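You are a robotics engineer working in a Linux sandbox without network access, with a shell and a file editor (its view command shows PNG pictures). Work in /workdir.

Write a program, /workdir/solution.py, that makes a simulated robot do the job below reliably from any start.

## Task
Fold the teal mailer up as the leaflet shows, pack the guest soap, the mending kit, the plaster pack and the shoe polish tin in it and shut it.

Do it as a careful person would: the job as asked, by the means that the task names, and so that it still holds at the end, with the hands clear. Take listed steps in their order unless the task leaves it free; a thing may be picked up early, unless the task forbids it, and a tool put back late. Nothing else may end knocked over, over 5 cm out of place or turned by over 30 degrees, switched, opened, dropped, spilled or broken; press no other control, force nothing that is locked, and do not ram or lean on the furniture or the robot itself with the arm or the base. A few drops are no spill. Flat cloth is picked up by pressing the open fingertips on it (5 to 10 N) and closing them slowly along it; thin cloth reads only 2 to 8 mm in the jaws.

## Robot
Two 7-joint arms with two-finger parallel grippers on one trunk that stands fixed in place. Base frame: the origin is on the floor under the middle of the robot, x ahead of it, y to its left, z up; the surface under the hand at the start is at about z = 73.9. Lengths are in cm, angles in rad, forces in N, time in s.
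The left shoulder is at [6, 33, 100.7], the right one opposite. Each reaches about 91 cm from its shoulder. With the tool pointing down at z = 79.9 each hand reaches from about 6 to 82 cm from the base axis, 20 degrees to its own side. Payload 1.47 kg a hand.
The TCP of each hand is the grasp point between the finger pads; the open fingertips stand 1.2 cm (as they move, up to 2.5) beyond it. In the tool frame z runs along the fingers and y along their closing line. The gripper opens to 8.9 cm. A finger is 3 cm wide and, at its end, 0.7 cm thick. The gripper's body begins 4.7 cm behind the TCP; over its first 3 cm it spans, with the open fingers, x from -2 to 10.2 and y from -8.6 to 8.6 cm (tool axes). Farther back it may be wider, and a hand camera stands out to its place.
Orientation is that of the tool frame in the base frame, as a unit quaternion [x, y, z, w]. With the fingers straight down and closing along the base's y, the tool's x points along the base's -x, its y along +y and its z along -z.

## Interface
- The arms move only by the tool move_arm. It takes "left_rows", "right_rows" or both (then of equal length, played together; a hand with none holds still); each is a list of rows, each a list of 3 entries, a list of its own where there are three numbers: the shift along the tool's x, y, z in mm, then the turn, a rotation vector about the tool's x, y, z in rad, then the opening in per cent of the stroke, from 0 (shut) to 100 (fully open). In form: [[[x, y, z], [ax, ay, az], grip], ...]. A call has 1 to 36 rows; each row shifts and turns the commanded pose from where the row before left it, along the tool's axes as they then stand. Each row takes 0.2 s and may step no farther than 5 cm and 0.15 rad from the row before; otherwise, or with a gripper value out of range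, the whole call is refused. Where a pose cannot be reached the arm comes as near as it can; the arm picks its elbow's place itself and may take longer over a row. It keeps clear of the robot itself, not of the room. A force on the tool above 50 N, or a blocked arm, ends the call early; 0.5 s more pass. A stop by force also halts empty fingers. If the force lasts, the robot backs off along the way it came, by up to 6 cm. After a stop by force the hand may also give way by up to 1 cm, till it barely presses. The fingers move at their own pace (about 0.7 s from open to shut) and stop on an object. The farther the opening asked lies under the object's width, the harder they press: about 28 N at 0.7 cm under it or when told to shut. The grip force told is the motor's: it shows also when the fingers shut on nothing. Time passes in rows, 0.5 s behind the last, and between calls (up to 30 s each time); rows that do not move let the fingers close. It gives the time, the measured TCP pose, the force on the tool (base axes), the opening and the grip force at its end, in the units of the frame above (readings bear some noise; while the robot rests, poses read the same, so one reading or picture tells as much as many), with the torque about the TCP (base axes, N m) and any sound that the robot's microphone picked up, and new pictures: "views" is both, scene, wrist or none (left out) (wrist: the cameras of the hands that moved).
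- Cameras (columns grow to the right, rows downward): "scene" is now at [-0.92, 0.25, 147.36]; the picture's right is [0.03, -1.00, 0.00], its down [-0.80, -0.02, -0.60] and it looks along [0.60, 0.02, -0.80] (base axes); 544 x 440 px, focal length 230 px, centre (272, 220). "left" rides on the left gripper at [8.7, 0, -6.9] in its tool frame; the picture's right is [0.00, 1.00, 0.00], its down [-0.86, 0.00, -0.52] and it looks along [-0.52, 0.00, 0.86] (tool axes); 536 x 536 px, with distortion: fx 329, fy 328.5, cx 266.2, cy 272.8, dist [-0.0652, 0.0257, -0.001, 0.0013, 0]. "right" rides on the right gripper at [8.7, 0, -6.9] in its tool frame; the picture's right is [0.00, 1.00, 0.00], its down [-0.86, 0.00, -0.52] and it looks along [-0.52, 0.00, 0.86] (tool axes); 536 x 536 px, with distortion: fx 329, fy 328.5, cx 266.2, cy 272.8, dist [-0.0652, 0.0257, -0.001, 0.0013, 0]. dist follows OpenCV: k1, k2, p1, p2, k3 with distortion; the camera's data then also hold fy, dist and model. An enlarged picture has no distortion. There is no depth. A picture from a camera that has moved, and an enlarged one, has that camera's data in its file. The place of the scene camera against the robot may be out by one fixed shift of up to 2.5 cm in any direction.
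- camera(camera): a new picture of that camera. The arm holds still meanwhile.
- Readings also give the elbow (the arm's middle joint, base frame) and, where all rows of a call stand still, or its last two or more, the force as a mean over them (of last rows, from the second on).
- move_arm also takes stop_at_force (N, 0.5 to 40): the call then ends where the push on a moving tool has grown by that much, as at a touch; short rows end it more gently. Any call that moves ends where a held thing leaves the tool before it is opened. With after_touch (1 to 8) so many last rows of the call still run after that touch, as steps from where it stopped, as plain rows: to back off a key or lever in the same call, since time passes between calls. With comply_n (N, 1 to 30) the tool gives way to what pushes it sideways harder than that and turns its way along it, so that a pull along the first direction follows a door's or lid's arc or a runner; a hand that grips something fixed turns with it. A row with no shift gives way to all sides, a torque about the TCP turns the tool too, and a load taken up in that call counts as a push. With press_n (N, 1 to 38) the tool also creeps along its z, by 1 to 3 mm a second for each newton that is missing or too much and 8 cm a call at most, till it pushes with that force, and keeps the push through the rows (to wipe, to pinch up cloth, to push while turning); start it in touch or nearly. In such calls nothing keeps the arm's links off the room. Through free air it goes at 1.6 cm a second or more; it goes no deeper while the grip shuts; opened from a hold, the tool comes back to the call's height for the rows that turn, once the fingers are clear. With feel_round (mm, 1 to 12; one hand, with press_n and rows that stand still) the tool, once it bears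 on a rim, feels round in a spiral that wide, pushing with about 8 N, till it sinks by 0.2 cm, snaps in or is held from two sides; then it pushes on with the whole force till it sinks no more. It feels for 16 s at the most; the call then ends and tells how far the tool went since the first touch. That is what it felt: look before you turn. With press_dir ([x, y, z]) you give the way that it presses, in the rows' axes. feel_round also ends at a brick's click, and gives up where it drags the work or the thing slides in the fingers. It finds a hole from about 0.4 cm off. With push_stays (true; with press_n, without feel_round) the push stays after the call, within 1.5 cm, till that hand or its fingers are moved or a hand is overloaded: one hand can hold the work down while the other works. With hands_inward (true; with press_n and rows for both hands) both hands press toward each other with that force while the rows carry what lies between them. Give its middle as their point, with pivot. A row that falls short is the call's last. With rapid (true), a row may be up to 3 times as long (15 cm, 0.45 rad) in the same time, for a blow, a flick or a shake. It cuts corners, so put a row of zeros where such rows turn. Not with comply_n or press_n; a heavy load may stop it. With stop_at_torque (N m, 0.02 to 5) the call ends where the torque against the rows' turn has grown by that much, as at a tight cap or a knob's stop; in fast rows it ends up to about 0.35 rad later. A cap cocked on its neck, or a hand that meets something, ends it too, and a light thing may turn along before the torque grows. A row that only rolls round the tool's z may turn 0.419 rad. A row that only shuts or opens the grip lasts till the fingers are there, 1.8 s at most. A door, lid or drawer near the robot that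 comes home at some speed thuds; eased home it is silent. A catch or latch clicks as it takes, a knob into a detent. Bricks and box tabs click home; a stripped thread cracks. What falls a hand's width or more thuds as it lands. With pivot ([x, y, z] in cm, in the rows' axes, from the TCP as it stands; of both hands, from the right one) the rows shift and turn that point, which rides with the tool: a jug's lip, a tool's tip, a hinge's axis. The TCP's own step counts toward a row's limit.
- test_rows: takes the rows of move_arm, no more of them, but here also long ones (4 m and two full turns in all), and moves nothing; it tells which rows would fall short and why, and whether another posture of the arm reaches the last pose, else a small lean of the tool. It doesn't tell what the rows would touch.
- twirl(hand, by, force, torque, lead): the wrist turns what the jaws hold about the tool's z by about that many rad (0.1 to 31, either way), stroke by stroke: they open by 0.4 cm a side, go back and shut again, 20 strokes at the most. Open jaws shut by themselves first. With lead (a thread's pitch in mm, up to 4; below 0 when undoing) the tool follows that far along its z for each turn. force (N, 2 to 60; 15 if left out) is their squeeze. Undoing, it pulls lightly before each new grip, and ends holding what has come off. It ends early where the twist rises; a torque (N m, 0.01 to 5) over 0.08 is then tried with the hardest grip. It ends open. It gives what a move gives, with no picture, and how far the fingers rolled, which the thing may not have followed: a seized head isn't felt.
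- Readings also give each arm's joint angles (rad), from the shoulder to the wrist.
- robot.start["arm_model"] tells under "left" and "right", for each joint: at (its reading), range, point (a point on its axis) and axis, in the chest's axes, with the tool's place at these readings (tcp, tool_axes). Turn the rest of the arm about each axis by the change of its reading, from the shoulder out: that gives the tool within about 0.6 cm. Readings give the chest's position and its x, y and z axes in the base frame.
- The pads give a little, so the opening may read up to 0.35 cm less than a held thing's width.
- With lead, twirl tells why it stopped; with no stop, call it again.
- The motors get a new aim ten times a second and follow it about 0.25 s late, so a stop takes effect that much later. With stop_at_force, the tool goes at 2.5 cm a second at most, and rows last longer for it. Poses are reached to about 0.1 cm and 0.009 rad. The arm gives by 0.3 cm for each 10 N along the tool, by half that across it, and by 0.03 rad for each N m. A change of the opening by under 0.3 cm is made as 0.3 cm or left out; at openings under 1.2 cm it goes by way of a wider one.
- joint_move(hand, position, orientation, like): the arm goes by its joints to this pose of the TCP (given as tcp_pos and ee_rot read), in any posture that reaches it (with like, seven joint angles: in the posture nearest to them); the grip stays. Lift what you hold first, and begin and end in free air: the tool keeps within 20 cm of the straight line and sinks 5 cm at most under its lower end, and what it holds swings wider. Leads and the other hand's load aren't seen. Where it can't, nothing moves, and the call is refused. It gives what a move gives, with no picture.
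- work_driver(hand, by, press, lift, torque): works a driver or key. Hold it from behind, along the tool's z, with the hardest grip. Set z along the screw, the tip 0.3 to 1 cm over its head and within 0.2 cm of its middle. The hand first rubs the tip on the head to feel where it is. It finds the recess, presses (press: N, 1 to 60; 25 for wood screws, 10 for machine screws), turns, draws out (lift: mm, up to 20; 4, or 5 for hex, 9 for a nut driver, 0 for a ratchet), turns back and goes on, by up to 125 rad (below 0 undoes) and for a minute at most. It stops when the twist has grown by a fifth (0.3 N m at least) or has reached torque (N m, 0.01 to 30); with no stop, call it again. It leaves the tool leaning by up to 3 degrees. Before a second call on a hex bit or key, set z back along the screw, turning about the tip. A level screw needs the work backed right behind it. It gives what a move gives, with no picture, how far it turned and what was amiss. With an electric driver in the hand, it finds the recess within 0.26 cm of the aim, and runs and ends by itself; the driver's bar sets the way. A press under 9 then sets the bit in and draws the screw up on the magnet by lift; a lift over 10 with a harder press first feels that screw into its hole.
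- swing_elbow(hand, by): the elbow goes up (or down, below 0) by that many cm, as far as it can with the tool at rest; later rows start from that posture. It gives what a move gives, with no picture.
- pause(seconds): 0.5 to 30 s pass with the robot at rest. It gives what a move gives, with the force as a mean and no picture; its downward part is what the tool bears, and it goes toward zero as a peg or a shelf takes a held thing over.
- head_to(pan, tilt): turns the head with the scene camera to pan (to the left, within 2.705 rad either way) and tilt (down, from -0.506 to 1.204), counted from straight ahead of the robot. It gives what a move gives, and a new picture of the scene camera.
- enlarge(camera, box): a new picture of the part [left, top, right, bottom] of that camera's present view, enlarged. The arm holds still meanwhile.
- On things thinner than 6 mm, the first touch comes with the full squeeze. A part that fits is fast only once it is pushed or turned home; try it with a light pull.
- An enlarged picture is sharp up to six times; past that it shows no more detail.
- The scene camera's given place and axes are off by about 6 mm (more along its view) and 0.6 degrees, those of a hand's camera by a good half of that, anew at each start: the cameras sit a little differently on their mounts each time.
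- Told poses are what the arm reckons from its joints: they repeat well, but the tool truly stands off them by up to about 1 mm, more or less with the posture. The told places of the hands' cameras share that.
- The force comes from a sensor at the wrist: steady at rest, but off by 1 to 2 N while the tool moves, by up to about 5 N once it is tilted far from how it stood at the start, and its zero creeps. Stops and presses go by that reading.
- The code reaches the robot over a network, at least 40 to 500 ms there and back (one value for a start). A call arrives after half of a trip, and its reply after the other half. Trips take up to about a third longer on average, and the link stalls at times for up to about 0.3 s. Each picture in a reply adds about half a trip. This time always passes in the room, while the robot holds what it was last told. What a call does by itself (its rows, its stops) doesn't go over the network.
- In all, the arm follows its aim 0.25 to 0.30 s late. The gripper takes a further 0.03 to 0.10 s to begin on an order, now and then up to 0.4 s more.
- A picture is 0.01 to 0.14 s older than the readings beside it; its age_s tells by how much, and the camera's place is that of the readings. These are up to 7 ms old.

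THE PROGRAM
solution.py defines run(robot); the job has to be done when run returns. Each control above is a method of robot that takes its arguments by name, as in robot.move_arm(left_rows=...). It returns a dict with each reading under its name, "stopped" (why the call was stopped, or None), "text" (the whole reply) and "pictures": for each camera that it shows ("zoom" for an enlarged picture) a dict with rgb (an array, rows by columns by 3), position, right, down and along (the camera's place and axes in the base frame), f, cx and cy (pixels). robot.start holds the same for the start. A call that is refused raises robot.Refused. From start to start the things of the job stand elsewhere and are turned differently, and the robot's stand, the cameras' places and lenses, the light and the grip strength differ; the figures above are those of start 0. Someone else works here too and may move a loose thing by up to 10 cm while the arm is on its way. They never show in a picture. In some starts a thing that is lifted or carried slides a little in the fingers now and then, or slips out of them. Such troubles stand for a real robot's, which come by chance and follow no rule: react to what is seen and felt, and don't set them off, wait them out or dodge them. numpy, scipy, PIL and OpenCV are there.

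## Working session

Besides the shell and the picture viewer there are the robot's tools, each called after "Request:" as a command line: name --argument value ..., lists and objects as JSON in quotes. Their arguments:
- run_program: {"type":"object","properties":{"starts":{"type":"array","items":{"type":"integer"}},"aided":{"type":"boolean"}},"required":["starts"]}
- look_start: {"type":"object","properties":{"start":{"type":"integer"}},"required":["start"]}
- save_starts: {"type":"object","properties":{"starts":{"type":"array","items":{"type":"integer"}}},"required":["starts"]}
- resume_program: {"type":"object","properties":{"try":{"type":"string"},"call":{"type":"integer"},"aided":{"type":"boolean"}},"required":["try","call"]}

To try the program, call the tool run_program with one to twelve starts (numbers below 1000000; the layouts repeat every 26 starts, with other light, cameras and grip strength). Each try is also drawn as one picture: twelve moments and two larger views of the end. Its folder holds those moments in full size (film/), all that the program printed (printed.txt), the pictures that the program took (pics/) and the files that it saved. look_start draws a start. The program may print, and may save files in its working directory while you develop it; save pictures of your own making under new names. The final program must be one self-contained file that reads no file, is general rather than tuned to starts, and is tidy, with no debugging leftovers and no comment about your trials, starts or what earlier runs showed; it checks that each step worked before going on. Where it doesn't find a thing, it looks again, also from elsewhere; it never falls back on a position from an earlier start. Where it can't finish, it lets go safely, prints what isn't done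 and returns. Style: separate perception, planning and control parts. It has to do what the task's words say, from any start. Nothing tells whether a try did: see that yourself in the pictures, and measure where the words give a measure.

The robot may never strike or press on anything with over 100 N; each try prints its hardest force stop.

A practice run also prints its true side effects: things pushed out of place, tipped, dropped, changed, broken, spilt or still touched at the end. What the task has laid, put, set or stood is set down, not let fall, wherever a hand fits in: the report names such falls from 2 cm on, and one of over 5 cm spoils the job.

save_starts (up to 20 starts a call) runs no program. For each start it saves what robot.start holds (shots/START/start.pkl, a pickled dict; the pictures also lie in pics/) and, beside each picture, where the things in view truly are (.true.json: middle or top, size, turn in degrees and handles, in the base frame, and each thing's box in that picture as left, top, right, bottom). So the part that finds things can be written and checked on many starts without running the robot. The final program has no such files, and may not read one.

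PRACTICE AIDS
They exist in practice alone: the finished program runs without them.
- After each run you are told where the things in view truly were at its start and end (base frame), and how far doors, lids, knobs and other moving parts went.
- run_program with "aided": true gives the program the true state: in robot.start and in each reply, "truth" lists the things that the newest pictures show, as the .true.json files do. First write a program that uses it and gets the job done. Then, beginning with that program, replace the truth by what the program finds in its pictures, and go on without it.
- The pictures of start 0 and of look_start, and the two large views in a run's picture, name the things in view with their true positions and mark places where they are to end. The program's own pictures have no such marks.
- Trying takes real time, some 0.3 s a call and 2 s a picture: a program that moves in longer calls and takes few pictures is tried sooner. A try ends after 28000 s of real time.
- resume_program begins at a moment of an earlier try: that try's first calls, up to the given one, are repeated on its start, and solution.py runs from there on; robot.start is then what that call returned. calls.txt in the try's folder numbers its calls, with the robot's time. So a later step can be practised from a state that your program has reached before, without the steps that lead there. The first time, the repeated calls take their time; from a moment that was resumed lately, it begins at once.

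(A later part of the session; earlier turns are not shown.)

Request:
run_program --starts '[8,21,9,1,15,16,18,19]' --aided true

```text
start 8: the program ran to its end; ended at 740 s after 337 calls; force stops 0; side effects: none; picture: runs/047_start8/film.png
truly, at the start (base frame, cm): teal mailer middle [43.3, 10.9, 74.3], turned -81.0 degrees; guest soap middle [56.5, 38.1, 75.1], turned 114.0 degrees; teal mailer inside top [43.7, 11.0, 74.5], turned -81.0 degrees; mending kit middle [64.5, 49.6, 75.0], turned 153.0 degrees; plaster pack middle [57.8, -6.2, 75.0], turned -96.0 degrees; shoe polish tin middle [52.4, -21.8, 75.0], turned 168.0 degrees; teal mailer right inner wall middle [46.5, -8.2, 74.3], turned to 0.0 degrees (shut 90.0, open 0.0); teal mailer right wall top middle [45.9, -4.9, 74.3], turned to 0.0 degrees (shut 90.0, open 0.0); teal mailer right outer wall middle [45.4, -1.6, 74.3], turned to -0.0 degrees (shut 90.0, open 0.0); teal mailer right front ear middle [37.0, -1.9, 74.3], turned to -0.0 degrees (shut 90.0, open 0.0); teal mailer right back ear middle [53.4, 0.8, 74.3], turned to 0.0 degrees (shut 90.0, open 0.0); teal mailer left inner wall middle [40.2, 30.0, 74.3], turned to 0.0 degrees (shut 90.0, open 0.0); teal mailer left wall top middle [40.8, 26.8, 74.3], turned to 0.0 degrees (shut 90.0, open 0.0); teal mailer right lid wing middle [61.6, 3.1, 74.3], turned to 0.0 degrees (shut 90.0, open 0.0); teal mailer left outer wall middle [41.3, 23.4, 74.3], turned to -0.0 degrees (shut 90.0, open 0.0); teal mailer left back ear middle [49.7, 23.7, 74.3], turned to 0.0 degrees (shut 90.0, open 0.0)
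truly, at the end (base frame, cm): mending kit middle [47.0, 4.5, 75.3], turned 88.0 degrees; teal mailer left wall top middle [48.8, 9.7, 80.4], turned to 92.1 degrees (shut 90.0, open 0.0); teal mailer right wall top middle [48.4, -8.9, 80.4], turned to 92.8 degrees (shut 90.0, open 0.0); teal mailer left outer wall middle [48.8, 10.0, 77.4], turned to 89.6 degrees (shut 90.0, open 0.0); teal mailer left inner wall middle [48.8, 9.3, 77.4], turned to 87.3 degrees (shut 90.0, open 0.0); teal mailer right outer wall middle [48.4, -9.2, 77.4], turned to 89.6 degrees (shut 90.0, open 0.0); teal mailer left lid wing middle [48.9, 8.8, 78.0], turned to 91.0 degrees (shut 90.0, open 0.0); teal mailer right inner wall middle [48.4, -8.5, 77.4], turned to 86.5 degrees (shut 90.0, open 0.0); teal mailer right lid wing middle [48.5, -8.0, 77.9], turned to 90.9 degrees (shut 90.0, open 0.0)
truly, parts that move: teal mailer right inner wall turns from 90 (shut) to 0 (open) degrees: 0 at the start, 0 to 109.4 on the way, 86.5 at the end; teal mailer right wall top turns from 90 (shut) to 0 (open) degrees: 0 at the start, 0 to 98.2 on the way, 92.8 at the end; teal mailer right outer wall turns from 90 (shut) to 0 (open) degrees: -0 at the start, -0 to 90.5 on the way, 89.6 at the end; teal mailer right front ear turns from 90 (shut) to 0 (open) degrees: -0 at the start, -25.8 to 172 on the way, 89.5 at the end; teal mailer right back ear turns from 90 (shut) to 0 (open) degrees: 0 at the start, -1 to 161.4 on the way, 89.5 at the end; teal mailer left inner wall turns from 90 (shut) to 0 (open) degrees: 0 at the start, 0 to 109.3 on the way, 87.3 at the end; teal mailer left wall top turns from 90 (shut) to 0 (open) degrees: 0 at the start, 0 to 98.3 on the way, 92.1 at the end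; teal mailer right lid wing turns from 90 (shut) to 0 (open) degrees: 0 at the start, -5.9 to 172 on the way, 90.9 at the end
Setback: stopped in row 12 (left hand): the held thing left the tool; the commanded pose is now the measured one
finished

start 21: the program ran to its end; ended at 811 s after 359 calls; force stops 0; side effects: none; picture: runs/047_start21/film.png
truly, at the start (base frame, cm): teal mailer middle [55.9, -9.3, 74.7], turned 74.0 degrees; guest soap middle [62.8, 20.2, 75.4], turned -110.0 degrees; teal mailer inside top [55.5, -9.2, 74.8], turned 74.0 degrees; mending kit middle [47.6, 23.9, 75.4], turned 64.0 degrees; plaster pack middle [57.5, -35.8, 75.4], turned -136.0 degrees; shoe polish tin middle [50.7, -44.5, 75.4], turned 103.0 degrees; teal mailer left inner wall middle [50.5, -27.9, 74.7], turned to 0.0 degrees (shut 90.0, open 0.0); teal mailer right lid wing middle [42.7, 5.6, 74.7], turned to 0.0 degrees (shut 90.0, open 0.0); teal mailer left wall top middle [51.4, -24.7, 74.7], turned to 0.0 degrees (shut 90.0, open 0.0); teal mailer left back ear middle [44.7, -18.1, 74.7], turned to 0.0 degrees (shut 90.0, open 0.0); teal mailer left outer wall middle [52.4, -21.4, 74.7], turned to -0.0 degrees (shut 90.0, open 0.0); teal mailer tuck flap middle [32.2, -2.4, 74.7], turned to -0.0 degrees (shut 90.0, open 0.0); teal mailer right back ear middle [51.1, 4.2, 74.7], turned to 0.0 degrees (shut 90.0, open 0.0); teal mailer left lid wing middle [36.8, -14.9, 74.7], turned to 0.0 degrees (shut 90.0, open 0.0); teal mailer lid middle [39.8, -4.6, 74.7], turned to -0.0 degrees (shut 90.0, open 0.0); teal mailer left front ear middle [60.7, -22.7, 74.7], turned to -0.0 degrees (shut 90.0, open 0.0)
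truly, at the end (base frame, cm): teal mailer middle [49.0, -0.3, 74.7], turned -91.0 degrees; mending kit middle [47.1, 3.8, 75.7], turned -91.0 degrees; teal mailer right wall top middle [48.9, -9.5, 80.8], turned to 92.9 degrees (shut 90.0, open 0.0); teal mailer left wall top middle [49.1, 9.0, 80.8], turned to 92.0 degrees (shut 90.0, open 0.0); teal mailer right outer wall middle [48.9, -9.9, 77.8], turned to 89.6 degrees (shut 90.0, open 0.0); teal mailer left outer wall middle [49.2, 9.3, 77.8], turned to 89.6 degrees (shut 90.0, open 0.0); teal mailer right inner wall middle [48.9, -9.2, 77.8], turned to 86.4 degrees (shut 90.0, open 0.0); teal mailer right lid wing middle [49.0, -8.7, 78.3], turned to 91.0 degrees (shut 90.0, open 0.0); teal mailer left inner wall middle [49.1, 8.6, 77.8], turned to 87.3 degrees (shut 90.0, open 0.0); teal mailer left lid wing middle [49.2, 8.1, 78.3], turned to 90.8 degrees (shut 90.0, open 0.0)
truly, parts that move: teal mailer left inner wall turns from 90 (shut) to 0 (open) degrees: 0 at the start, 0 to 109.2 on the way, 87.3 at the end; teal mailer right lid wing turns from 90 (shut) to 0 (open) degrees: 0 at the start, -6.2 to 172 on the way, 91 at the end; teal mailer left wall top turns from 90 (shut) to 0 (open) degrees: 0 at the start, 0 to 97.8 on the way, 92 at the end; teal mailer left back ear turns from 90 (shut) to 0 (open) degrees: 0 at the start, -1.1 to 168.1 on the way, 89.5 at the end; teal mailer left outer wall turns from 90 (shut) to 0 (open) degrees: -0 at the start, -0 to 90.4 on the way, 89.6 at the end; teal mailer tuck flap turns from 90 (shut) to 0 (open) degrees: -0 at the start, -1.7 to 117.6 on the way, 88.1 at the end; teal mailer right back ear turns from 90 (shut) to 0 (open) degrees: 0 at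 the start, -1.1 to 161.7 on the way, 89.5 at the end; teal mailer left lid wing turns from 90 (shut) to 0 (open) degrees: 0 at the start, 0 to 172 on the way, 90.8 at the end
finished

start 9: the program ran to its end; ended at 812 s after 347 calls; force stops 0; side effects: none; picture: runs/047_start9/film.png
truly, at the start (base frame, cm): teal mailer middle [44.7, -31.4, 74.6], turned -111.0 degrees; guest soap middle [60.3, -8.4, 75.4], turned 147.0 degrees; teal mailer inside top [45.1, -31.6, 74.8], turned -111.0 degrees; mending kit middle [82.6, -22.5, 75.3], turned 73.0 degrees; plaster pack middle [38.5, -61.3, 75.3], turned -61.0 degrees; shoe polish tin middle [29.1, -54.3, 75.3], turned 123.0 degrees; teal mailer left inner wall middle [51.6, -13.3, 74.6], turned to 0.0 degrees (shut 90.0, open 0.0); teal mailer left wall top middle [50.4, -16.5, 74.6], turned to 0.0 degrees (shut 90.0, open 0.0); teal mailer left front ear middle [41.0, -17.6, 74.6], turned to -0.0 degrees (shut 90.0, open 0.0); teal mailer left outer wall middle [49.2, -19.6, 74.6], turned to -0.0 degrees (shut 90.0, open 0.0); teal mailer right inner wall middle [37.8, -49.5, 74.6], turned to 0.0 degrees (shut 90.0, open 0.0); teal mailer right wall top middle [39.0, -46.4, 74.6], turned to 0.0 degrees (shut 90.0, open 0.0); teal mailer right outer wall middle [40.2, -43.3, 74.6], turned to -0.0 degrees (shut 90.0, open 0.0); teal mailer left back ear middle [56.6, -23.5, 74.6], turned to 0.0 degrees (shut 90.0, open 0.0); teal mailer right back ear middle [48.3, -45.3, 74.6], turned to 0.0 degrees (shut 90.0, open 0.0); teal mailer right front ear middle [32.8, -39.4, 74.6], turned to -0.0 degrees (shut 90.0, open 0.0)
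truly, at the end (base frame, cm): teal mailer middle [53.9, -13.4, 74.6], turned -93.0 degrees; guest soap middle [56.1, -18.2, 75.7], turned -92.0 degrees; mending kit middle [51.8, -17.4, 75.6], turned 88.0 degrees; plaster pack middle [56.3, -9.9, 75.6], turned 87.0 degrees; leaflet middle [72.6, -71.0, 87.7], turned -118.0 degrees; teal mailer right wall top middle [53.5, -22.7, 80.7], turned to 92.9 degrees (shut 90.0, open 0.0); teal mailer right outer wall middle [53.5, -23.0, 77.7], turned to 89.6 degrees (shut 90.0, open 0.0); teal mailer right front ear middle [50.4, -22.5, 77.6], turned to 89.5 degrees (shut 90.0, open 0.0); teal mailer right inner wall middle [53.5, -22.3, 77.7], turned to 86.5 degrees (shut 90.0, open 0.0); teal mailer right lid wing middle [53.7, -21.6, 78.3], turned to 95.7 degrees (shut 90.0, open 0.0); teal mailer right back ear middle [56.5, -22.8, 77.5], turned to 89.5 degrees (shut 90.0, open 0.0); teal mailer lid middle [54.0, -13.4, 80.5], turned to 91.5 degrees (shut 90.0, open 0.0); teal mailer left wall top middle [54.4, -4.2, 80.7], turned to 88.3 degrees (shut 90.0, open 0.0); teal mailer front wall middle [48.5, -13.2, 77.7], turned to 89.3 degrees (shut 90.0, open 0.0); teal mailer tuck flap middle [48.8, -13.2, 77.6], turned to 88.1 degrees (shut 90.0, open 0.0); teal mailer left outer wall middle [54.4, -3.8, 77.7], turned to 89.5 degrees (shut 90.0, open 0.0)
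truly, parts that move: teal mailer left inner wall turns from 90 (shut) to 0 (open) degrees: 0 at the start, 0 to 109.3 on the way, 91 at the end; teal mailer left wall top turns from 90 (shut) to 0 (open) degrees: 0 at the start, 0 to 98.5 on the way, 88.3 at the end; teal mailer left front ear turns from 90 (shut) to 0 (open) degrees: -0 at the start, -28.5 to 169.1 on the way, 89.5 at the end; teal mailer left outer wall turns from 90 (shut) to 0 (open) degrees: -0 at the start, -0 to 90.4 on the way, 89.5 at the end; teal mailer right inner wall turns from 90 (shut) to 0 (open) degrees: 0 at the start, 0 to 107.8 on the way, 86.5 at the end; teal mailer right wall top turns from 90 (shut) to 0 (open) degrees: 0 at the start, 0 to 99.3 on the way, 92.9 at the end; teal mailer right outer wall turns from 90 (shut) to 0 (open) degrees: -0 at the start, -0 to 90.4 on the way, 89.6 at the end; teal mailer left back ear turns from 90 (shut) to 0 (open) degrees: 0 at the start, -0.9 to 170.7 on the way, 89.5 at the end
Setback: stopped in row 4 (right hand): the held thing left the tool; the commanded pose is now the measured one
finished

start 1: the program ran to its end; ended at 745 s after 357 calls; force stops 0; side effects: none; picture: runs/047_start1/film.png
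truly, at the start (base frame, cm): teal mailer middle [59.8, 0.6, 74.0], turned -113.0 degrees; guest soap middle [62.6, 37.7, 74.8], turned -55.0 degrees; teal mailer inside top [60.2, 0.5, 74.2], turned -113.0 degrees; mending kit middle [82.1, 18.9, 74.7], turned 149.0 degrees; plaster pack middle [67.3, -32.3, 74.7], turned -25.0 degrees; shoe polish tin middle [51.6, -26.3, 74.7], turned 16.0 degrees; teal mailer left front ear middle [56.6, 14.5, 74.0], turned to -0.0 degrees (shut 90.0, open 0.0); teal mailer front wall middle [52.0, 3.9, 74.0], turned to 0.0 degrees (shut 90.0, open 0.0); teal mailer left outer wall middle [64.6, 12.3, 74.0], turned to -0.0 degrees (shut 90.0, open 0.0); teal mailer left wall top middle [65.9, 15.4, 74.0], turned to 0.0 degrees (shut 90.0, open 0.0); teal mailer left inner wall middle [67.2, 18.5, 74.0], turned to 0.0 degrees (shut 90.0, open 0.0); teal mailer right inner wall middle [52.4, -17.3, 74.0], turned to 0.0 degrees (shut 90.0, open 0.0); teal mailer right wall top middle [53.6, -14.2, 74.0], turned to 0.0 degrees (shut 90.0, open 0.0); teal mailer right front ear middle [47.7, -6.9, 74.0], turned to -0.0 degrees (shut 90.0, open 0.0); teal mailer right outer wall middle [54.9, -11.1, 74.0], turned to -0.0 degrees (shut 90.0, open 0.0); teal mailer left back ear middle [71.9, 8.2, 74.0], turned to 0.0 degrees (shut 90.0, open 0.0)
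truly, at the end (base frame, cm): teal mailer middle [46.8, 0.3, 74.0], turned -94.0 degrees; mending kit middle [45.4, 4.5, 75.0], turned 86.0 degrees; teal mailer left lid wing middle [47.5, 10.7, 81.3], turned to -25.5 degrees (shut 90.0, open 0.0); teal mailer left wall top middle [47.4, 9.5, 80.1], turned to 94.4 degrees (shut 90.0, open 0.0); teal mailer right wall top middle [46.2, -9.0, 80.1], turned to 92.8 degrees (shut 90.0, open 0.0); teal mailer left outer wall middle [47.4, 9.9, 77.1], turned to 89.5 degrees (shut 90.0, open 0.0); teal mailer right outer wall middle [46.2, -9.3, 77.1], turned to 89.6 degrees (shut 90.0, open 0.0); teal mailer left inner wall middle [47.4, 9.2, 77.1], turned to 84.9 degrees (shut 90.0, open 0.0); teal mailer right lid wing middle [46.2, -8.1, 78.1], turned to 90.4 degrees (shut 90.0, open 0.0); teal mailer right inner wall middle [46.2, -8.6, 77.1], turned to 86.5 degrees (shut 90.0, open 0.0)
truly, parts that move: teal mailer left front ear turns from 90 (shut) to 0 (open) degrees: -0 at the start, -24.3 to 171 on the way, 89.5 at the end; teal mailer front wall turns from 90 (shut) to 0 (open) degrees: 0 at the start, 0 to 145.9 on the way, 89.3 at the end; teal mailer left outer wall turns from 90 (shut) to 0 (open) degrees: -0 at the start, -0 to 90.4 on the way, 89.5 at the end; teal mailer left wall top turns from 90 (shut) to 0 (open) degrees: 0 at the start, 0 to 96.3 on the way, 94.4 at the end; teal mailer left inner wall turns from 90 (shut) to 0 (open) degrees: 0 at the start, 0 to 109.6 on the way, 84.9 at the end; teal mailer right inner wall turns from 90 (shut) to 0 (open) degrees: 0 at the start, 0 to 108.1 on the way, 86.5 at the end; teal mailer right wall top turns from 90 (shut) to 0 (open) degrees: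 0 at the start, 0 to 98.3 on the way, 92.8 at the end; teal mailer right front ear turns from 90 (shut) to 0 (open) degrees: -0 at the start, -24.3 to 172 on the way, 89.5 at the end
Setback: the tuck has not gone in
Setback: something is in the hand's way
finished

start 15: the program ran to its end; ended at 814 s after 331 calls; force stops 0; side effects: none; picture: runs/047_start15/film.png
truly, at the start (base frame, cm): teal mailer middle [55.6, -8.4, 73.7], turned -112.0 degrees; guest soap middle [54.0, 42.5, 74.4], turned 113.0 degrees; teal mailer inside top [55.9, -8.6, 73.8], turned -112.0 degrees; mending kit middle [63.3, 21.0, 74.4], turned -107.0 degrees; plaster pack middle [76.0, -41.8, 74.4], turned -41.0 degrees; shoe polish tin middle [81.6, -32.3, 74.4], turned 69.0 degrees; teal mailer right inner wall middle [48.5, -26.4, 73.7], turned to 0.0 degrees (shut 90.0, open 0.0); teal mailer right wall top middle [49.7, -23.3, 73.7], turned to 0.0 degrees (shut 90.0, open 0.0); teal mailer right outer wall middle [50.9, -20.2, 73.7], turned to -0.0 degrees (shut 90.0, open 0.0); teal mailer right front ear middle [43.6, -16.2, 73.7], turned to -0.0 degrees (shut 90.0, open 0.0); teal mailer right back ear middle [59.0, -22.3, 73.7], turned to 0.0 degrees (shut 90.0, open 0.0); teal mailer right lid wing middle [67.3, -24.5, 73.7], turned to 0.0 degrees (shut 90.0, open 0.0); teal mailer left front ear middle [52.1, 5.4, 73.7], turned to -0.0 degrees (shut 90.0, open 0.0); teal mailer front wall middle [47.7, -5.3, 73.7], turned to 0.0 degrees (shut 90.0, open 0.0); teal mailer back wall middle [63.5, -11.5, 73.7], turned to -0.0 degrees (shut 90.0, open 0.0); teal mailer left inner wall middle [62.7, 9.6, 73.7], turned to 0.0 degrees (shut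 90.0, open 0.0)
truly, at the end (base frame, cm): teal mailer middle [52.3, -0.3, 73.7], turned -91.0 degrees; mending kit middle [50.6, 3.7, 74.7], turned 88.0 degrees; teal mailer right wall top middle [52.1, -9.5, 79.8], turned to 92.8 degrees (shut 90.0, open 0.0); teal mailer left wall top middle [52.5, 9.0, 79.8], turned to 91.9 degrees (shut 90.0, open 0.0); teal mailer right outer wall middle [52.1, -9.9, 76.8], turned to 89.6 degrees (shut 90.0, open 0.0); teal mailer left outer wall middle [52.5, 9.3, 76.8], turned to 89.6 degrees (shut 90.0, open 0.0); teal mailer right inner wall middle [52.1, -9.2, 76.7], turned to 86.5 degrees (shut 90.0, open 0.0); teal mailer right lid wing middle [52.2, -8.7, 77.3], turned to 91.5 degrees (shut 90.0, open 0.0); teal mailer left inner wall middle [52.4, 8.6, 76.8], turned to 87.4 degrees (shut 90.0, open 0.0); teal mailer left lid wing middle [52.5, 8.1, 77.3], turned to 91.7 degrees (shut 90.0, open 0.0)
truly, parts that move: teal mailer right inner wall turns from 90 (shut) to 0 (open) degrees: 0 at the start, 0 to 108.1 on the way, 86.5 at the end; teal mailer right wall top turns from 90 (shut) to 0 (open) degrees: 0 at the start, 0 to 98.3 on the way, 92.8 at the end; teal mailer right outer wall turns from 90 (shut) to 0 (open) degrees: -0 at the start, -0 to 90.4 on the way, 89.6 at the end; teal mailer right front ear turns from 90 (shut) to 0 (open) degrees: -0 at the start, -27.2 to 172 on the way, 89.5 at the end; teal mailer right back ear turns from 90 (shut) to 0 (open) degrees: 0 at the start, -1 to 161.7 on the way, 89.5 at the end; teal mailer right lid wing turns from 90 (shut) to 0 (open) degrees: 0 at the start, -5.2 to 172 on the way, 91.5 at the end; teal mailer left front ear turns from 90 (shut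) to 0 (open) degrees: -0 at the start, -27.2 to 171.2 on the way, 89.5 at the end; teal mailer front wall turns from 90 (shut) to 0 (open) degrees: 0 at the start, 0 to 147 on the way, 89.3 at the end
Setback: stopped in row 10 (left hand): the held thing left the tool; the commanded pose is now the measured one
finished

start 16: the program ran to its end; ended at 700 s after 338 calls; force stops 0; side effects: none; picture: runs/047_start16/film.png
truly, at the start (base frame, cm): teal mailer middle [59.4, 0.3, 74.0], turned -86.0 degrees; guest soap middle [55.0, 39.0, 74.8], turned 125.0 degrees; teal mailer inside top [59.8, 0.4, 74.2], turned -86.0 degrees; mending kit middle [74.9, 21.3, 74.7], turned 133.0 degrees; plaster pack middle [50.8, -31.6, 74.7], turned 171.0 degrees; shoe polish tin middle [76.2, -18.4, 74.7], turned 16.0 degrees; teal mailer right inner wall middle [60.8, -19.0, 74.0], turned to 0.0 degrees (shut 90.0, open 0.0); teal mailer right wall top middle [60.6, -15.7, 74.0], turned to 0.0 degrees (shut 90.0, open 0.0); teal mailer right outer wall middle [60.3, -12.3, 74.0], turned to -0.0 degrees (shut 90.0, open 0.0); teal mailer right back ear middle [68.6, -10.6, 74.0], turned to 0.0 degrees (shut 90.0, open 0.0); teal mailer right front ear middle [52.0, -11.9, 74.0], turned to -0.0 degrees (shut 90.0, open 0.0); teal mailer left front ear middle [50.3, 11.3, 74.0], turned to -0.0 degrees (shut 90.0, open 0.0); teal mailer right lid wing middle [76.9, -9.1, 74.0], turned to 0.0 degrees (shut 90.0, open 0.0); teal mailer left inner wall middle [58.0, 19.7, 74.0], turned to 0.0 degrees (shut 90.0, open 0.0); teal mailer left wall top middle [58.2, 16.3, 74.0], turned to 0.0 degrees (shut 90.0, open 0.0); teal mailer left outer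 wall middle [58.5, 13.0, 74.0], turned to -0.0 degrees (shut 90.0, open 0.0)
truly, at the end (base frame, cm): teal mailer middle [51.6, 0.0, 74.0], turned -92.0 degrees; guest soap middle [54.2, 4.3, 75.1], turned 88.0 degrees; teal mailer inside top [52.0, -0.1, 74.2], turned -92.0 degrees; mending kit middle [50.0, 3.8, 75.0], turned 88.0 degrees; plaster pack middle [53.9, -3.9, 75.0], turned -91.0 degrees; shoe polish tin middle [49.6, -4.6, 75.0], turned 27.0 degrees; teal mailer right lid wing middle [55.7, -8.6, 85.8], turned to 90.6 degrees (shut 90.0, open 0.0); teal mailer left lid wing middle [56.2, 8.2, 85.8], turned to 90.8 degrees (shut 90.0, open 0.0); teal mailer right wall top middle [51.3, -9.3, 80.2], turned to 89.8 degrees (shut 90.0, open 0.0); teal mailer left wall top middle [51.9, 9.2, 80.2], turned to 88.1 degrees (shut 90.0, open 0.0); teal mailer right outer wall middle [51.3, -9.6, 77.1], turned to 89.5 degrees (shut 90.0, open 0.0); teal mailer left outer wall middle [51.9, 9.6, 77.1], turned to 89.5 degrees (shut 90.0, open 0.0); teal mailer right inner wall middle [51.4, -8.9, 77.2], turned to 89.6 degrees (shut 90.0, open 0.0); teal mailer left inner wall middle [51.9, 8.8, 77.2], turned to 91.2 degrees (shut 90.0, open 0.0); teal mailer tuck flap middle [57.3, -0.2, 92.3], turned to 56.4 degrees (shut 90.0, open 0.0)
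truly, parts that move: teal mailer right inner wall turns from 90 (shut) to 0 (open) degrees: 0 at the start, 0 to 108.2 on the way, 89.6 at the end; teal mailer right wall top turns from 90 (shut) to 0 (open) degrees: 0 at the start, 0 to 98.5 on the way, 89.8 at the end; teal mailer right outer wall turns from 90 (shut) to 0 (open) degrees: -0 at the start, -0 to 90.5 on the way, 89.5 at the end; teal mailer right back ear turns from 90 (shut) to 0 (open) degrees: 0 at the start, -1 to 161.7 on the way, 89.5 at the end; teal mailer right front ear turns from 90 (shut) to 0 (open) degrees: -0 at the start, -27.5 to 172 on the way, 89.5 at the end; teal mailer left front ear turns from 90 (shut) to 0 (open) degrees: -0 at the start, -27.5 to 171.3 on the way, 89.5 at the end; teal mailer right lid wing turns from 90 (shut) to 0 (open) degrees: 0 at the start, -5.4 to 172 on the way, 90.6 at the end; teal mailer left inner wall turns from 90 (shut) to 0 (open) degrees: 0 at the start, 0 to 109.1 on the way, 91.2 at the end
Setback: the mailer has been moved
Setback: a pose is out of reach
Setback: a pose is out of reach
Setback: a pose is out of reach
Setback: a pose is out of reach
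GAVE UP 13 shutting the lid

start 18: the program ran to its end; ended at 687 s after 308 calls; force stops 0; side effects: none; picture: runs/047_start18/film.png
truly, at the start (base frame, cm): teal mailer middle [54.2, -5.6, 73.3], turned -116.0 degrees; guest soap middle [56.2, 36.0, 74.0], turned 21.0 degrees; teal mailer inside top [54.6, -5.7, 73.4], turned -116.0 degrees; mending kit middle [78.5, 28.9, 74.0], turned 5.0 degrees; plaster pack middle [51.1, -38.4, 74.0], turned -60.0 degrees; shoe polish tin middle [41.1, -30.9, 74.0], turned 72.0 degrees; teal mailer right inner wall middle [45.8, -23.0, 73.3], turned to 0.0 degrees (shut 90.0, open 0.0); teal mailer right wall top middle [47.2, -20.0, 73.3], turned to 0.0 degrees (shut 90.0, open 0.0); teal mailer right outer wall middle [48.7, -16.9, 73.3], turned to -0.0 degrees (shut 90.0, open 0.0); teal mailer right back ear middle [56.6, -19.6, 73.3], turned to 0.0 degrees (shut 90.0, open 0.0); teal mailer right front ear middle [41.7, -12.4, 73.3], turned to -0.0 degrees (shut 90.0, open 0.0); teal mailer right lid wing middle [64.6, -22.5, 73.3], turned to 0.0 degrees (shut 90.0, open 0.0); teal mailer back wall middle [61.8, -9.3, 73.3], turned to -0.0 degrees (shut 90.0, open 0.0); teal mailer front wall middle [46.6, -1.9, 73.3], turned to 0.0 degrees (shut 90.0, open 0.0); teal mailer left front ear middle [51.8, 8.5, 73.3], turned to -0.0 degrees (shut 90.0, open 0.0); teal mailer lid middle [69.3, -12.9, 73.3], turned to -0.0 degrees (shut 90.0, open 0.0)
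truly, at the end (base frame, cm): teal mailer middle [52.7, 0.1, 73.3], turned -92.0 degrees; mending kit middle [51.4, 4.2, 74.3], turned -93.0 degrees; teal mailer left wall top middle [53.1, 9.4, 79.4], turned to 91.8 degrees (shut 90.0, open 0.0); teal mailer right wall top middle [52.3, -9.2, 79.4], turned to 92.8 degrees (shut 90.0, open 0.0); teal mailer left outer wall middle [53.2, 9.7, 76.3], turned to 89.6 degrees (shut 90.0, open 0.0); teal mailer right outer wall middle [52.3, -9.5, 76.3], turned to 89.6 degrees (shut 90.0, open 0.0); teal mailer left inner wall middle [53.1, 9.0, 76.4], turned to 87.6 degrees (shut 90.0, open 0.0); teal mailer left lid wing middle [53.2, 8.5, 76.9], turned to 91.0 degrees (shut 90.0, open 0.0); teal mailer right inner wall middle [52.3, -8.8, 76.3], turned to 86.5 degrees (shut 90.0, open 0.0); teal mailer right lid wing middle [52.5, -8.1, 76.9], turned to 95.5 degrees (shut 90.0, open 0.0)
truly, parts that move: teal mailer right inner wall turns from 90 (shut) to 0 (open) degrees: 0 at the start, 0 to 107.6 on the way, 86.5 at the end; teal mailer right wall top turns from 90 (shut) to 0 (open) degrees: 0 at the start, 0 to 98.2 on the way, 92.8 at the end; teal mailer right outer wall turns from 90 (shut) to 0 (open) degrees: -0 at the start, -0 to 90.4 on the way, 89.6 at the end; teal mailer right back ear turns from 90 (shut) to 0 (open) degrees: 0 at the start, -1 to 163.5 on the way, 89.5 at the end; teal mailer right front ear turns from 90 (shut) to 0 (open) degrees: -0 at the start, -27.2 to 172 on the way, 89.5 at the end; teal mailer right lid wing turns from 90 (shut) to 0 (open) degrees: 0 at the start, -6 to 172 on the way, 95.5 at the end; teal mailer back wall turns from 90 (shut) to 0 (open) degrees: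 -0 at the start, -0.2 to 91.3 on the way, 91 at the end; teal mailer front wall turns from 90 (shut) to 0 (open) degrees: 0 at the start, 0 to 147 on the way, 89.3 at the end
finished

start 19: the program ran to its end; ended at 824 s after 352 calls; force stops 0; side effects: none; picture: runs/047_start19/film.png
truly, at the start (base frame, cm): teal mailer middle [55.2, 1.6, 73.2], turned -110.0 degrees; guest soap middle [43.5, 32.1, 74.0], turned -151.0 degrees; teal mailer inside top [55.6, 1.4, 73.4], turned -110.0 degrees; mending kit middle [57.3, 33.4, 73.9], turned -10.0 degrees; plaster pack middle [80.4, -27.0, 73.9], turned 58.0 degrees; shoe polish tin middle [49.8, -34.6, 73.9], turned -72.0 degrees; teal mailer right inner wall middle [48.6, -16.6, 73.2], turned to 0.0 degrees (shut 90.0, open 0.0); teal mailer right wall top middle [49.7, -13.5, 73.2], turned to 0.0 degrees (shut 90.0, open 0.0); teal mailer right outer wall middle [50.9, -10.3, 73.2], turned to -0.0 degrees (shut 90.0, open 0.0); teal mailer right front ear middle [43.4, -6.5, 73.2], turned to -0.0 degrees (shut 90.0, open 0.0); teal mailer left front ear middle [51.4, 15.3, 73.2], turned to -0.0 degrees (shut 90.0, open 0.0); teal mailer right back ear middle [59.0, -12.2, 73.2], turned to 0.0 degrees (shut 90.0, open 0.0); teal mailer front wall middle [47.3, 4.5, 73.2], turned to 0.0 degrees (shut 90.0, open 0.0); teal mailer left outer wall middle [59.6, 13.4, 73.2], turned to -0.0 degrees (shut 90.0, open 0.0); teal mailer left wall top middle [60.8, 16.6, 73.2], turned to 0.0 degrees (shut 90.0, open 0.0); teal mailer left inner wall middle [61.9, 19.7, 73.2], turned to 0.0 degrees (shut 90.0, open 0.0)
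truly, at the end (base frame, cm): teal mailer middle [52.4, 0.2, 73.2], turned -92.0 degrees; mending kit middle [50.5, 4.4, 74.2], turned -92.0 degrees; teal mailer left wall top middle [52.6, 9.4, 79.3], turned to 90.1 degrees (shut 90.0, open 0.0); teal mailer right wall top middle [52.1, -9.1, 79.3], turned to 90.9 degrees (shut 90.0, open 0.0); teal mailer left outer wall middle [52.6, 9.8, 76.3], turned to 89.5 degrees (shut 90.0, open 0.0); teal mailer right outer wall middle [52.1, -9.4, 76.3], turned to 89.5 degrees (shut 90.0, open 0.0); teal mailer left inner wall middle [52.6, 9.1, 76.3], turned to 89.2 degrees (shut 90.0, open 0.0); teal mailer left lid wing middle [52.7, 8.6, 76.9], turned to 91.6 degrees (shut 90.0, open 0.0); teal mailer right inner wall middle [52.1, -8.7, 76.3], turned to 88.4 degrees (shut 90.0, open 0.0); teal mailer right lid wing middle [52.2, -8.2, 76.9], turned to 92.7 degrees (shut 90.0, open 0.0)
truly, parts that move: teal mailer right inner wall turns from 90 (shut) to 0 (open) degrees: 0 at the start, 0 to 109 on the way, 88.4 at the end; teal mailer right wall top turns from 90 (shut) to 0 (open) degrees: 0 at the start, 0 to 98.2 on the way, 90.9 at the end; teal mailer right outer wall turns from 90 (shut) to 0 (open) degrees: -0 at the start, -0 to 90.4 on the way, 89.5 at the end; teal mailer right front ear turns from 90 (shut) to 0 (open) degrees: -0 at the start, -26.1 to 172 on the way, 89.5 at the end; teal mailer left front ear turns from 90 (shut) to 0 (open) degrees: -0 at the start, -26.1 to 172 on the way, 89.5 at the end; teal mailer right back ear turns from 90 (shut) to 0 (open) degrees: 0 at the start, -1 to 163.2 on the way, 89.5 at the end; teal mailer front wall turns from 90 (shut) to 0 (open) degrees: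 0 at the start, 0 to 146.6 on the way, 89.3 at the end; teal mailer left outer wall turns from 90 (shut) to 0 (open) degrees: -0 at the start, -0 to 90.4 on the way, 89.5 at the end
Setback: the guest soap is not seen from the hand
finished
```

```bash
cd /workdir; dev/t 047_start1 '8' 1 | grep -E "_fold_wing" | cut -c1-140; grep -E " s(8|9|10|11|12|13) " runs/047_start1/trace.txt | awk -F' ## ' '{print $1}' | grep -o -E "^[0-9]+ s[0-9]+ [a-z]+ [a-z_:0-9]+|lW=[-0-9]+" | paste -sd' ' | grep -o -E "[0-9]+ s[0-9]+ [a-z]+ [a-z_:0-9]+ lW=[-0-9]+" | awk '{if($5!=p) print; p=$5}'; dev/t 047_start1 13 1 | grep -v "^[0-9]* [12] m" | head -30 | cut -c1-150
```

```text
212  _fold_wing:809 lw0.29 rw4.97 M[51.4,0.0,74.0]y-3t0 LID=-13 TUCK=58 rIN=86 rTOP=93 
213  _fold_wing:810 lF4,2,0w0.29 rF-3,-3,3w0.81 M[51.4,0.2,74.3]y-2t3 B=90 LID=-10 TUCK=57 rIN=86 rTOP=93 rW=172 
214  _fold_wing:814 lw0.29 rw5.12 M[51.4,0.0,74.0]y-3t0 LID=-13 TUCK=57 rIN=86 rTOP=93 rW=91 
215  _fold_wing:815 lw0.29 rw5.12 M[51.4,0.1,74.1]y-3t0 B=90 LID=-13 TUCK=57 rTOP=93 rW=91 
220  _fold_wing:809 lw5.04 rF0,1,3w0.33 M[51.3,0.1,74.0]y-3t0 LID=-13 TUCK=57 rTOP=93 rW=91 
221  _fold_wing:810 lF-1,10,-3w3.12 rF2,-10,3w0.33 M[51.6,-0.8,74.2]y-3t1 B=90 LID=-14 TUCK=58 lW=77 rW=90 
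222  _fold_wing:814 lF2,1,-1w5.12 rw0.29 M[50.3,0.1,74.4]y-1t2 LID=-14 TUCK=60 lW=60 rTOP=93 rW=90 
223 s8 swin _fold_wing:815 lF2,0,-1w5.12 rw0.29 M[50.4,0.2,74.4]y-1t2 LID=-14 TUCK=60 lW=63 rTOP=93 rW=90 
224  _fold_wing:815 lw5.12 rw0.29 M[50.6,0.3,74.4]y-1t2 B=90 LID=-14 TUCK=59 lW=40 rTOP=93 rW=90 
221 s8 move _fold_wing:1810 lW=77
222 s8 move _fold_wing:1814 lW=60
223 s8 swin _fold_wing:1815 lW=63
224 s8 move _fold_wing:1815 lW=40
301 s13 move _approach:1504 lW=35
302 s13 move _approach:1504 lW=32
323 s13 move _approach:1504 lW=30
341 s13 move _approach:1504 lW=-5
342 s13 move _swing_lid:1869 lW=-23
343 s13 move _unpinch:1521 lW=-17
352 s13 move _press_lid:1879 lW=-27
353 s13 move _press_lid:1881 lW=-26
295  _lid_angle:853 rw8.00 M[50.9,-0.1,74.0]y-2t0 B=90 F=90 LID=-14 TUCK=58 rIN=86 rTOP=93 rW=90 
298  _swing_lid:864 rw7.68 M[50.9,-0.1,74.0]y-2t0 B=90 F=90 LID=-14 TUCK=58 lW=40 
300  _swing_lid:867 rw7.68 M[50.9,-0.1,74.0]y-2t0 B=90 F=90 LID=-14 TUCK=58 lW=40 
301  _approach:504 rF1,0,2w5.43 M[50.3,0.0,74.0]y-2t0 B=91 F=90 LID=28 TUCK=124 lW=35 stopped in row 36 (right hand): the held
302  _approach:504 rF5,-2,19w5.95 M[48.8,0.2,74.0]y-2t0 B=91 F=90 LID=24 TUCK=115 lW=32 
303  _swing_lid:869 rF-2,-1,7w7.57 M[48.4,0.3,74.0]y-3t0 B=91 F=90 LID=18 TUCK=88 lW=32 stopped in row 5 (right hand): TOUCH; 
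304  _unpinch:521 rw7.51 M[48.4,0.2,74.0]y-3t0 B=91 LID=11 TUCK=70 lW=32 rW=90 
305  _swing_lid:872 rw7.51 M[48.4,0.2,74.0]y-3t0 B=91 F=90 LID=11 TUCK=70 lW=32 rW=90 
306  _lid_angle:853 rw8.12 M[48.4,0.2,74.0]y-3t0 B=91 F=90 LID=11 TUCK=70 rIN=86 rTOP=93 rW=90 
309  _release:615 rw8.88 M[48.4,0.2,74.0]y-3t0 B=91 F=90 LID=11 TUCK=70 rIN=86 rTOP=93 rW=90 
310  _release:618 rw8.88 M[48.4,0.2,74.0]y-3t0 B=91 LID=11 TUCK=70 lW=32 rIN=86 rTOP=93 rW=90 
311  _withdraw:480 rw8.88 M[48.4,0.2,74.0]y-3t0 LID=11 TUCK=70 lW=32 rIN=86 rTOP=93 rW=90 
312  rest:472 M[48.4,0.2,74.0]y-3t0 LID=11 TUCK=70 lW=32 rIN=86 rTOP=93 rW=90 
313  rest:476 M[48.4,0.2,74.0]y-3t0 lW=32 rTOP=93 rW=90 
315  _lid_angle:853 rw8.03 M[48.4,0.2,74.0]y-3t0 B=91 F=90 LID=11 TUCK=70 rIN=86 rTOP=93 rW=90 
318  _swing_lid:864 rw6.84 M[48.4,0.2,74.0]y-3t0 B=91 F=90 LID=11 TUCK=70 lW=32 
322  _swing_lid:867 rw6.84 M[48.4,0.2,74.0]y-3t0 B=91 F=90 LID=11 TUCK=70 lW=32 rTOP=93 rW=90 
323  _approach:504 rF2,0,8w5.60 M[47.6,0.3,74.0]y-4t0 B=91 F=90 LID=30 TUCK=120 lW=30 rTOP=93 rW=90 stopped in row 32 (right hand): TOUCH; th
324  _release:615 lw1.20 rF2,-1,7w5.60 M[47.5,0.3,74.0]y-4t0 B=91 F=90 LID=29 TUCK=120 lW=30 rTOP=93 rW=90 
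325  _release:618 lw1.20 rF2,-1,7w5.60 M[47.5,0.3,74.0]y-4t0 B=91 F=90 LID=29 TUCK=120 lW=30 rTOP=93 rW=90 
326  _withdraw:480 lw1.20 rF2,-1,7w5.60 M[47.4,0.3,74.0]y-4t0 B=91 F=90 LID=29 TUCK=121 lW=30 rTOP=93 rW=90 
327  _release:615 lw1.20 rw6.84 M[46.9,0.3,74.0]y-3t0 B=91 F=90 LID=18 TUCK=70 lW=30 rTOP=93 rW=90 
328  _release:618 lw1.20 rw6.84 M[46.9,0.3,74.0]y-3t0 B=91 F=90 LID=17 TUCK=70 lW=30 rTOP=93 rW=90 
329  _withdraw:480 lw1.20 rw6.84 M[46.9,0.3,74.0]y-3t0 B=91 LID=17 TUCK=70 lW=30 rTOP=93 rW=90 
330  rest:472 M[46.9,0.3,74.0]y-3t0 TUCK=70 lW=30 rTOP=93 rW=90 
331  rest:476 M[46.9,0.3,74.0]y-3t0 TUCK=70 lW=30 rTOP=93 rW=90 
333  _lid_angle:853 rw7.96 M[46.9,0.3,74.0]y-3t0 B=91 F=90 LID=17 TUCK=70 lW=30 rIN=86 rTOP=93 rW=90 
336  _swing_lid:864 rw6.60 M[46.9,0.3,74.0]y-3t0 B=91 F=90 LID=17 TUCK=70 lW=30 rW=90 
340  _swing_lid:867 rw6.60 M[46.9,0.3,74.0]y-3t0 B=91 F=90 LID=17 TUCK=70 lW=30 rTOP=93 rW=90 
341  _approach:504 rF-3,0,5w5.36 M[46.6,0.3,74.0]y-3t0 B=91 F=90 LID=64 TUCK=116 lIN=86 lTOP=94 lW=-5 rTOP=93 rW=90 
```

```bash
cd /workdir && grep " s13 " runs/047_start16/trace.txt | grep -E "OOR" | awk -F' ## ' '{print $1, $2}' | sed -E 's/ [lr](BE|FE|OUT|IN|TOP)=[0-9]+//g' | cut -c1-380 | head -3; dev/t 047_start16 13 1 | head -12 | cut -c1-150;  dev/t 047_start16 13 2 | grep swing | head -3; for r in 047_start15 047_start18 047_start19 047_start8 047_start9 046_start12; do dev/t $r 13 2 | grep swing | head -1; done
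```

```text
313 s13 move _lid_angle:1853 t657 lF0,0,0w0.00 rF0,0,0w6.08 M[51.6,0.0,74.0]y-2t0 B=90 F=90 LID=-12 TUCK=56 lW=91 rW=91 right hand OOR: row 13 (row 13: the arm is stretched; short by 1.7 cm and 0.035 rad) [-1.1,-0.1,0.9,2.0,0.0,1.1,-0.9][50.67,44.17,98.14]g22 [-2.2,-1.1,2.3,0.4,0.4,2.0,-0.8][54.92,5.28,97.51]g0
314 s13 move _release:1615 t659 lF0,0,0w0.00 rF0,0,0w7.29 M[51.6,0.0,74.0]y-2t0 B=90 F=90 LID=-12 TUCK=56 lW=91 rW=91 right hand OOR: row 3 (row 3: the arm is stretched; short by 1.1 cm and 0.0 rad) [-1.1,-0.1,0.9,2.0,0.0,1.1,-0.9][50.67,44.16,98.15]g23 [-2.2,-1.1,2.3,0.4,0.4,2.0,-0.7][54.86,5.27,97.77]g0
315 s13 move _release:1618 t660 lF0,0,0w0.00 rF0,0,0w7.29 M[51.6,0.0,74.0]y-2t0 B=90 F=90 LID=-12 TUCK=56 lW=91 rW=91 right hand OOR: row 1 (row 1: the arm is stretched; short by 2.8 cm and 0.0 rad) [-1.1,-0.1,0.9,2.0,0.0,1.1,-0.9][50.67,44.16,98.15]g23 [-2.2,-1.1,2.4,0.3,0.4,2.0,-0.7][54.75,5.26,97.95]g0
296  _lid_angle:853 rw8.03 M[51.6,0.0,74.0]y-2t0 B=90 F=90 LID=-12 TUCK=56 rW=91 
298 2 m0.83 d0.1,-0.1,-0 LID=-9(-12) TUCK=54(56) 0.2s
299  _swing_lid:864 rw7.45 M[51.6,0.0,74.0]y-2t0 B=90 F=90 LID=-12 TUCK=56 lW=91 
300 1 m0.67 d42.7,-28.4,72  0.2s
302 1 m0.32 d28.1,-19.9,-94  0.2s
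303  _release:615 lw1.21 rw7.45 M[51.6,0.0,74.0]y-2t0 B=90 F=90 LID=-12 TUCK=56 lW=91 rW=91 
304  _release:618 lw1.21 rw7.45 M[51.6,0.0,74.0]y-2t0 B=90 F=90 LID=-12 TUCK=56 lW=91 rW=91 
305  _withdraw:480 lw1.21 rw7.45 M[51.6,0.0,74.0]y-2t0 B=90 F=90 LID=-12 TUCK=56 lW=91 rW=91 
306  _release:615 lw1.21 rw8.66 M[51.6,0.0,74.0]y-2t0 B=90 F=90 LID=-12 TUCK=56 lW=91 rW=91 
307  _release:618 lw1.21 rw8.66 M[51.6,0.0,74.0]y-2t0 B=90 F=90 LID=-12 TUCK=56 lW=91 rW=91 
308  _withdraw:480 lw1.21 rw8.66 M[51.6,0.0,74.0]y-2t0 B=90 F=90 LID=-12 TUCK=56 lW=91 rW=91 
309  rest:472 M[51.6,0.0,74.0]y-2t0 TUCK=56 lW=91 rW=91 
299 _swing_lid:864 [-0.4,1.2,0.8,1.4,0.3,1.1,-0.1][61.29,6.04,78.08]g21 [-1.6,-1.0,1.6,1.4,1.0,1.2,1.7][61.81,2.62,98.63]g0
312 _swing_lid:864 [-0.4,1.2,0.8,1.3,0.3,1.1,-0.1][61.86,5.89,77.56]g22 [0.0,0.6,0.9,1.4,-0.8,1.1,2.6][62.33,2.29,98.4]g0
289 _swing_lid:864 [-0.4,1.3,0.9,1.3,0.2,1.2,-0.1][62.15,6.02,77.28]g22 [0.1,0.6,0.8,1.4,-0.7,1.1,2.6][62.45,2.71,97.92]g0
334 _swing_lid:864 [-0.4,1.3,0.8,1.3,0.3,1.1,-0.1][61.8,6.64,77.03]g22 [0.1,0.6,0.7,1.4,-0.7,1.1,2.6][62.66,3.15,98.02]g0
317 _swing_lid:864 [-0.5,1.2,0.9,1.6,0.2,1.0,-0.1][58.03,6.59,78.19]g23 [-1.5,-1.0,1.6,1.5,1.0,1.2,1.7][58.83,3.07,99.08]g0
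329 _swing_lid:864 [-0.0,1.4,0.8,0.9,0.3,1.2,0.0][63.63,-7.43,78.59]g22 [-0.3,0.4,0.9,1.7,-0.6,0.9,2.4][64.81,-11.25,99.45]g0
319 _swing_lid:843 [-0.4,1.2,0.8,1.4,0.3,1.1,-0.1][60.96,6.42,78.29]g23 [-0.0,0.6,0.9,1.4,-0.8,1.1,2.6][61.41,2.92,99.06]g0
```

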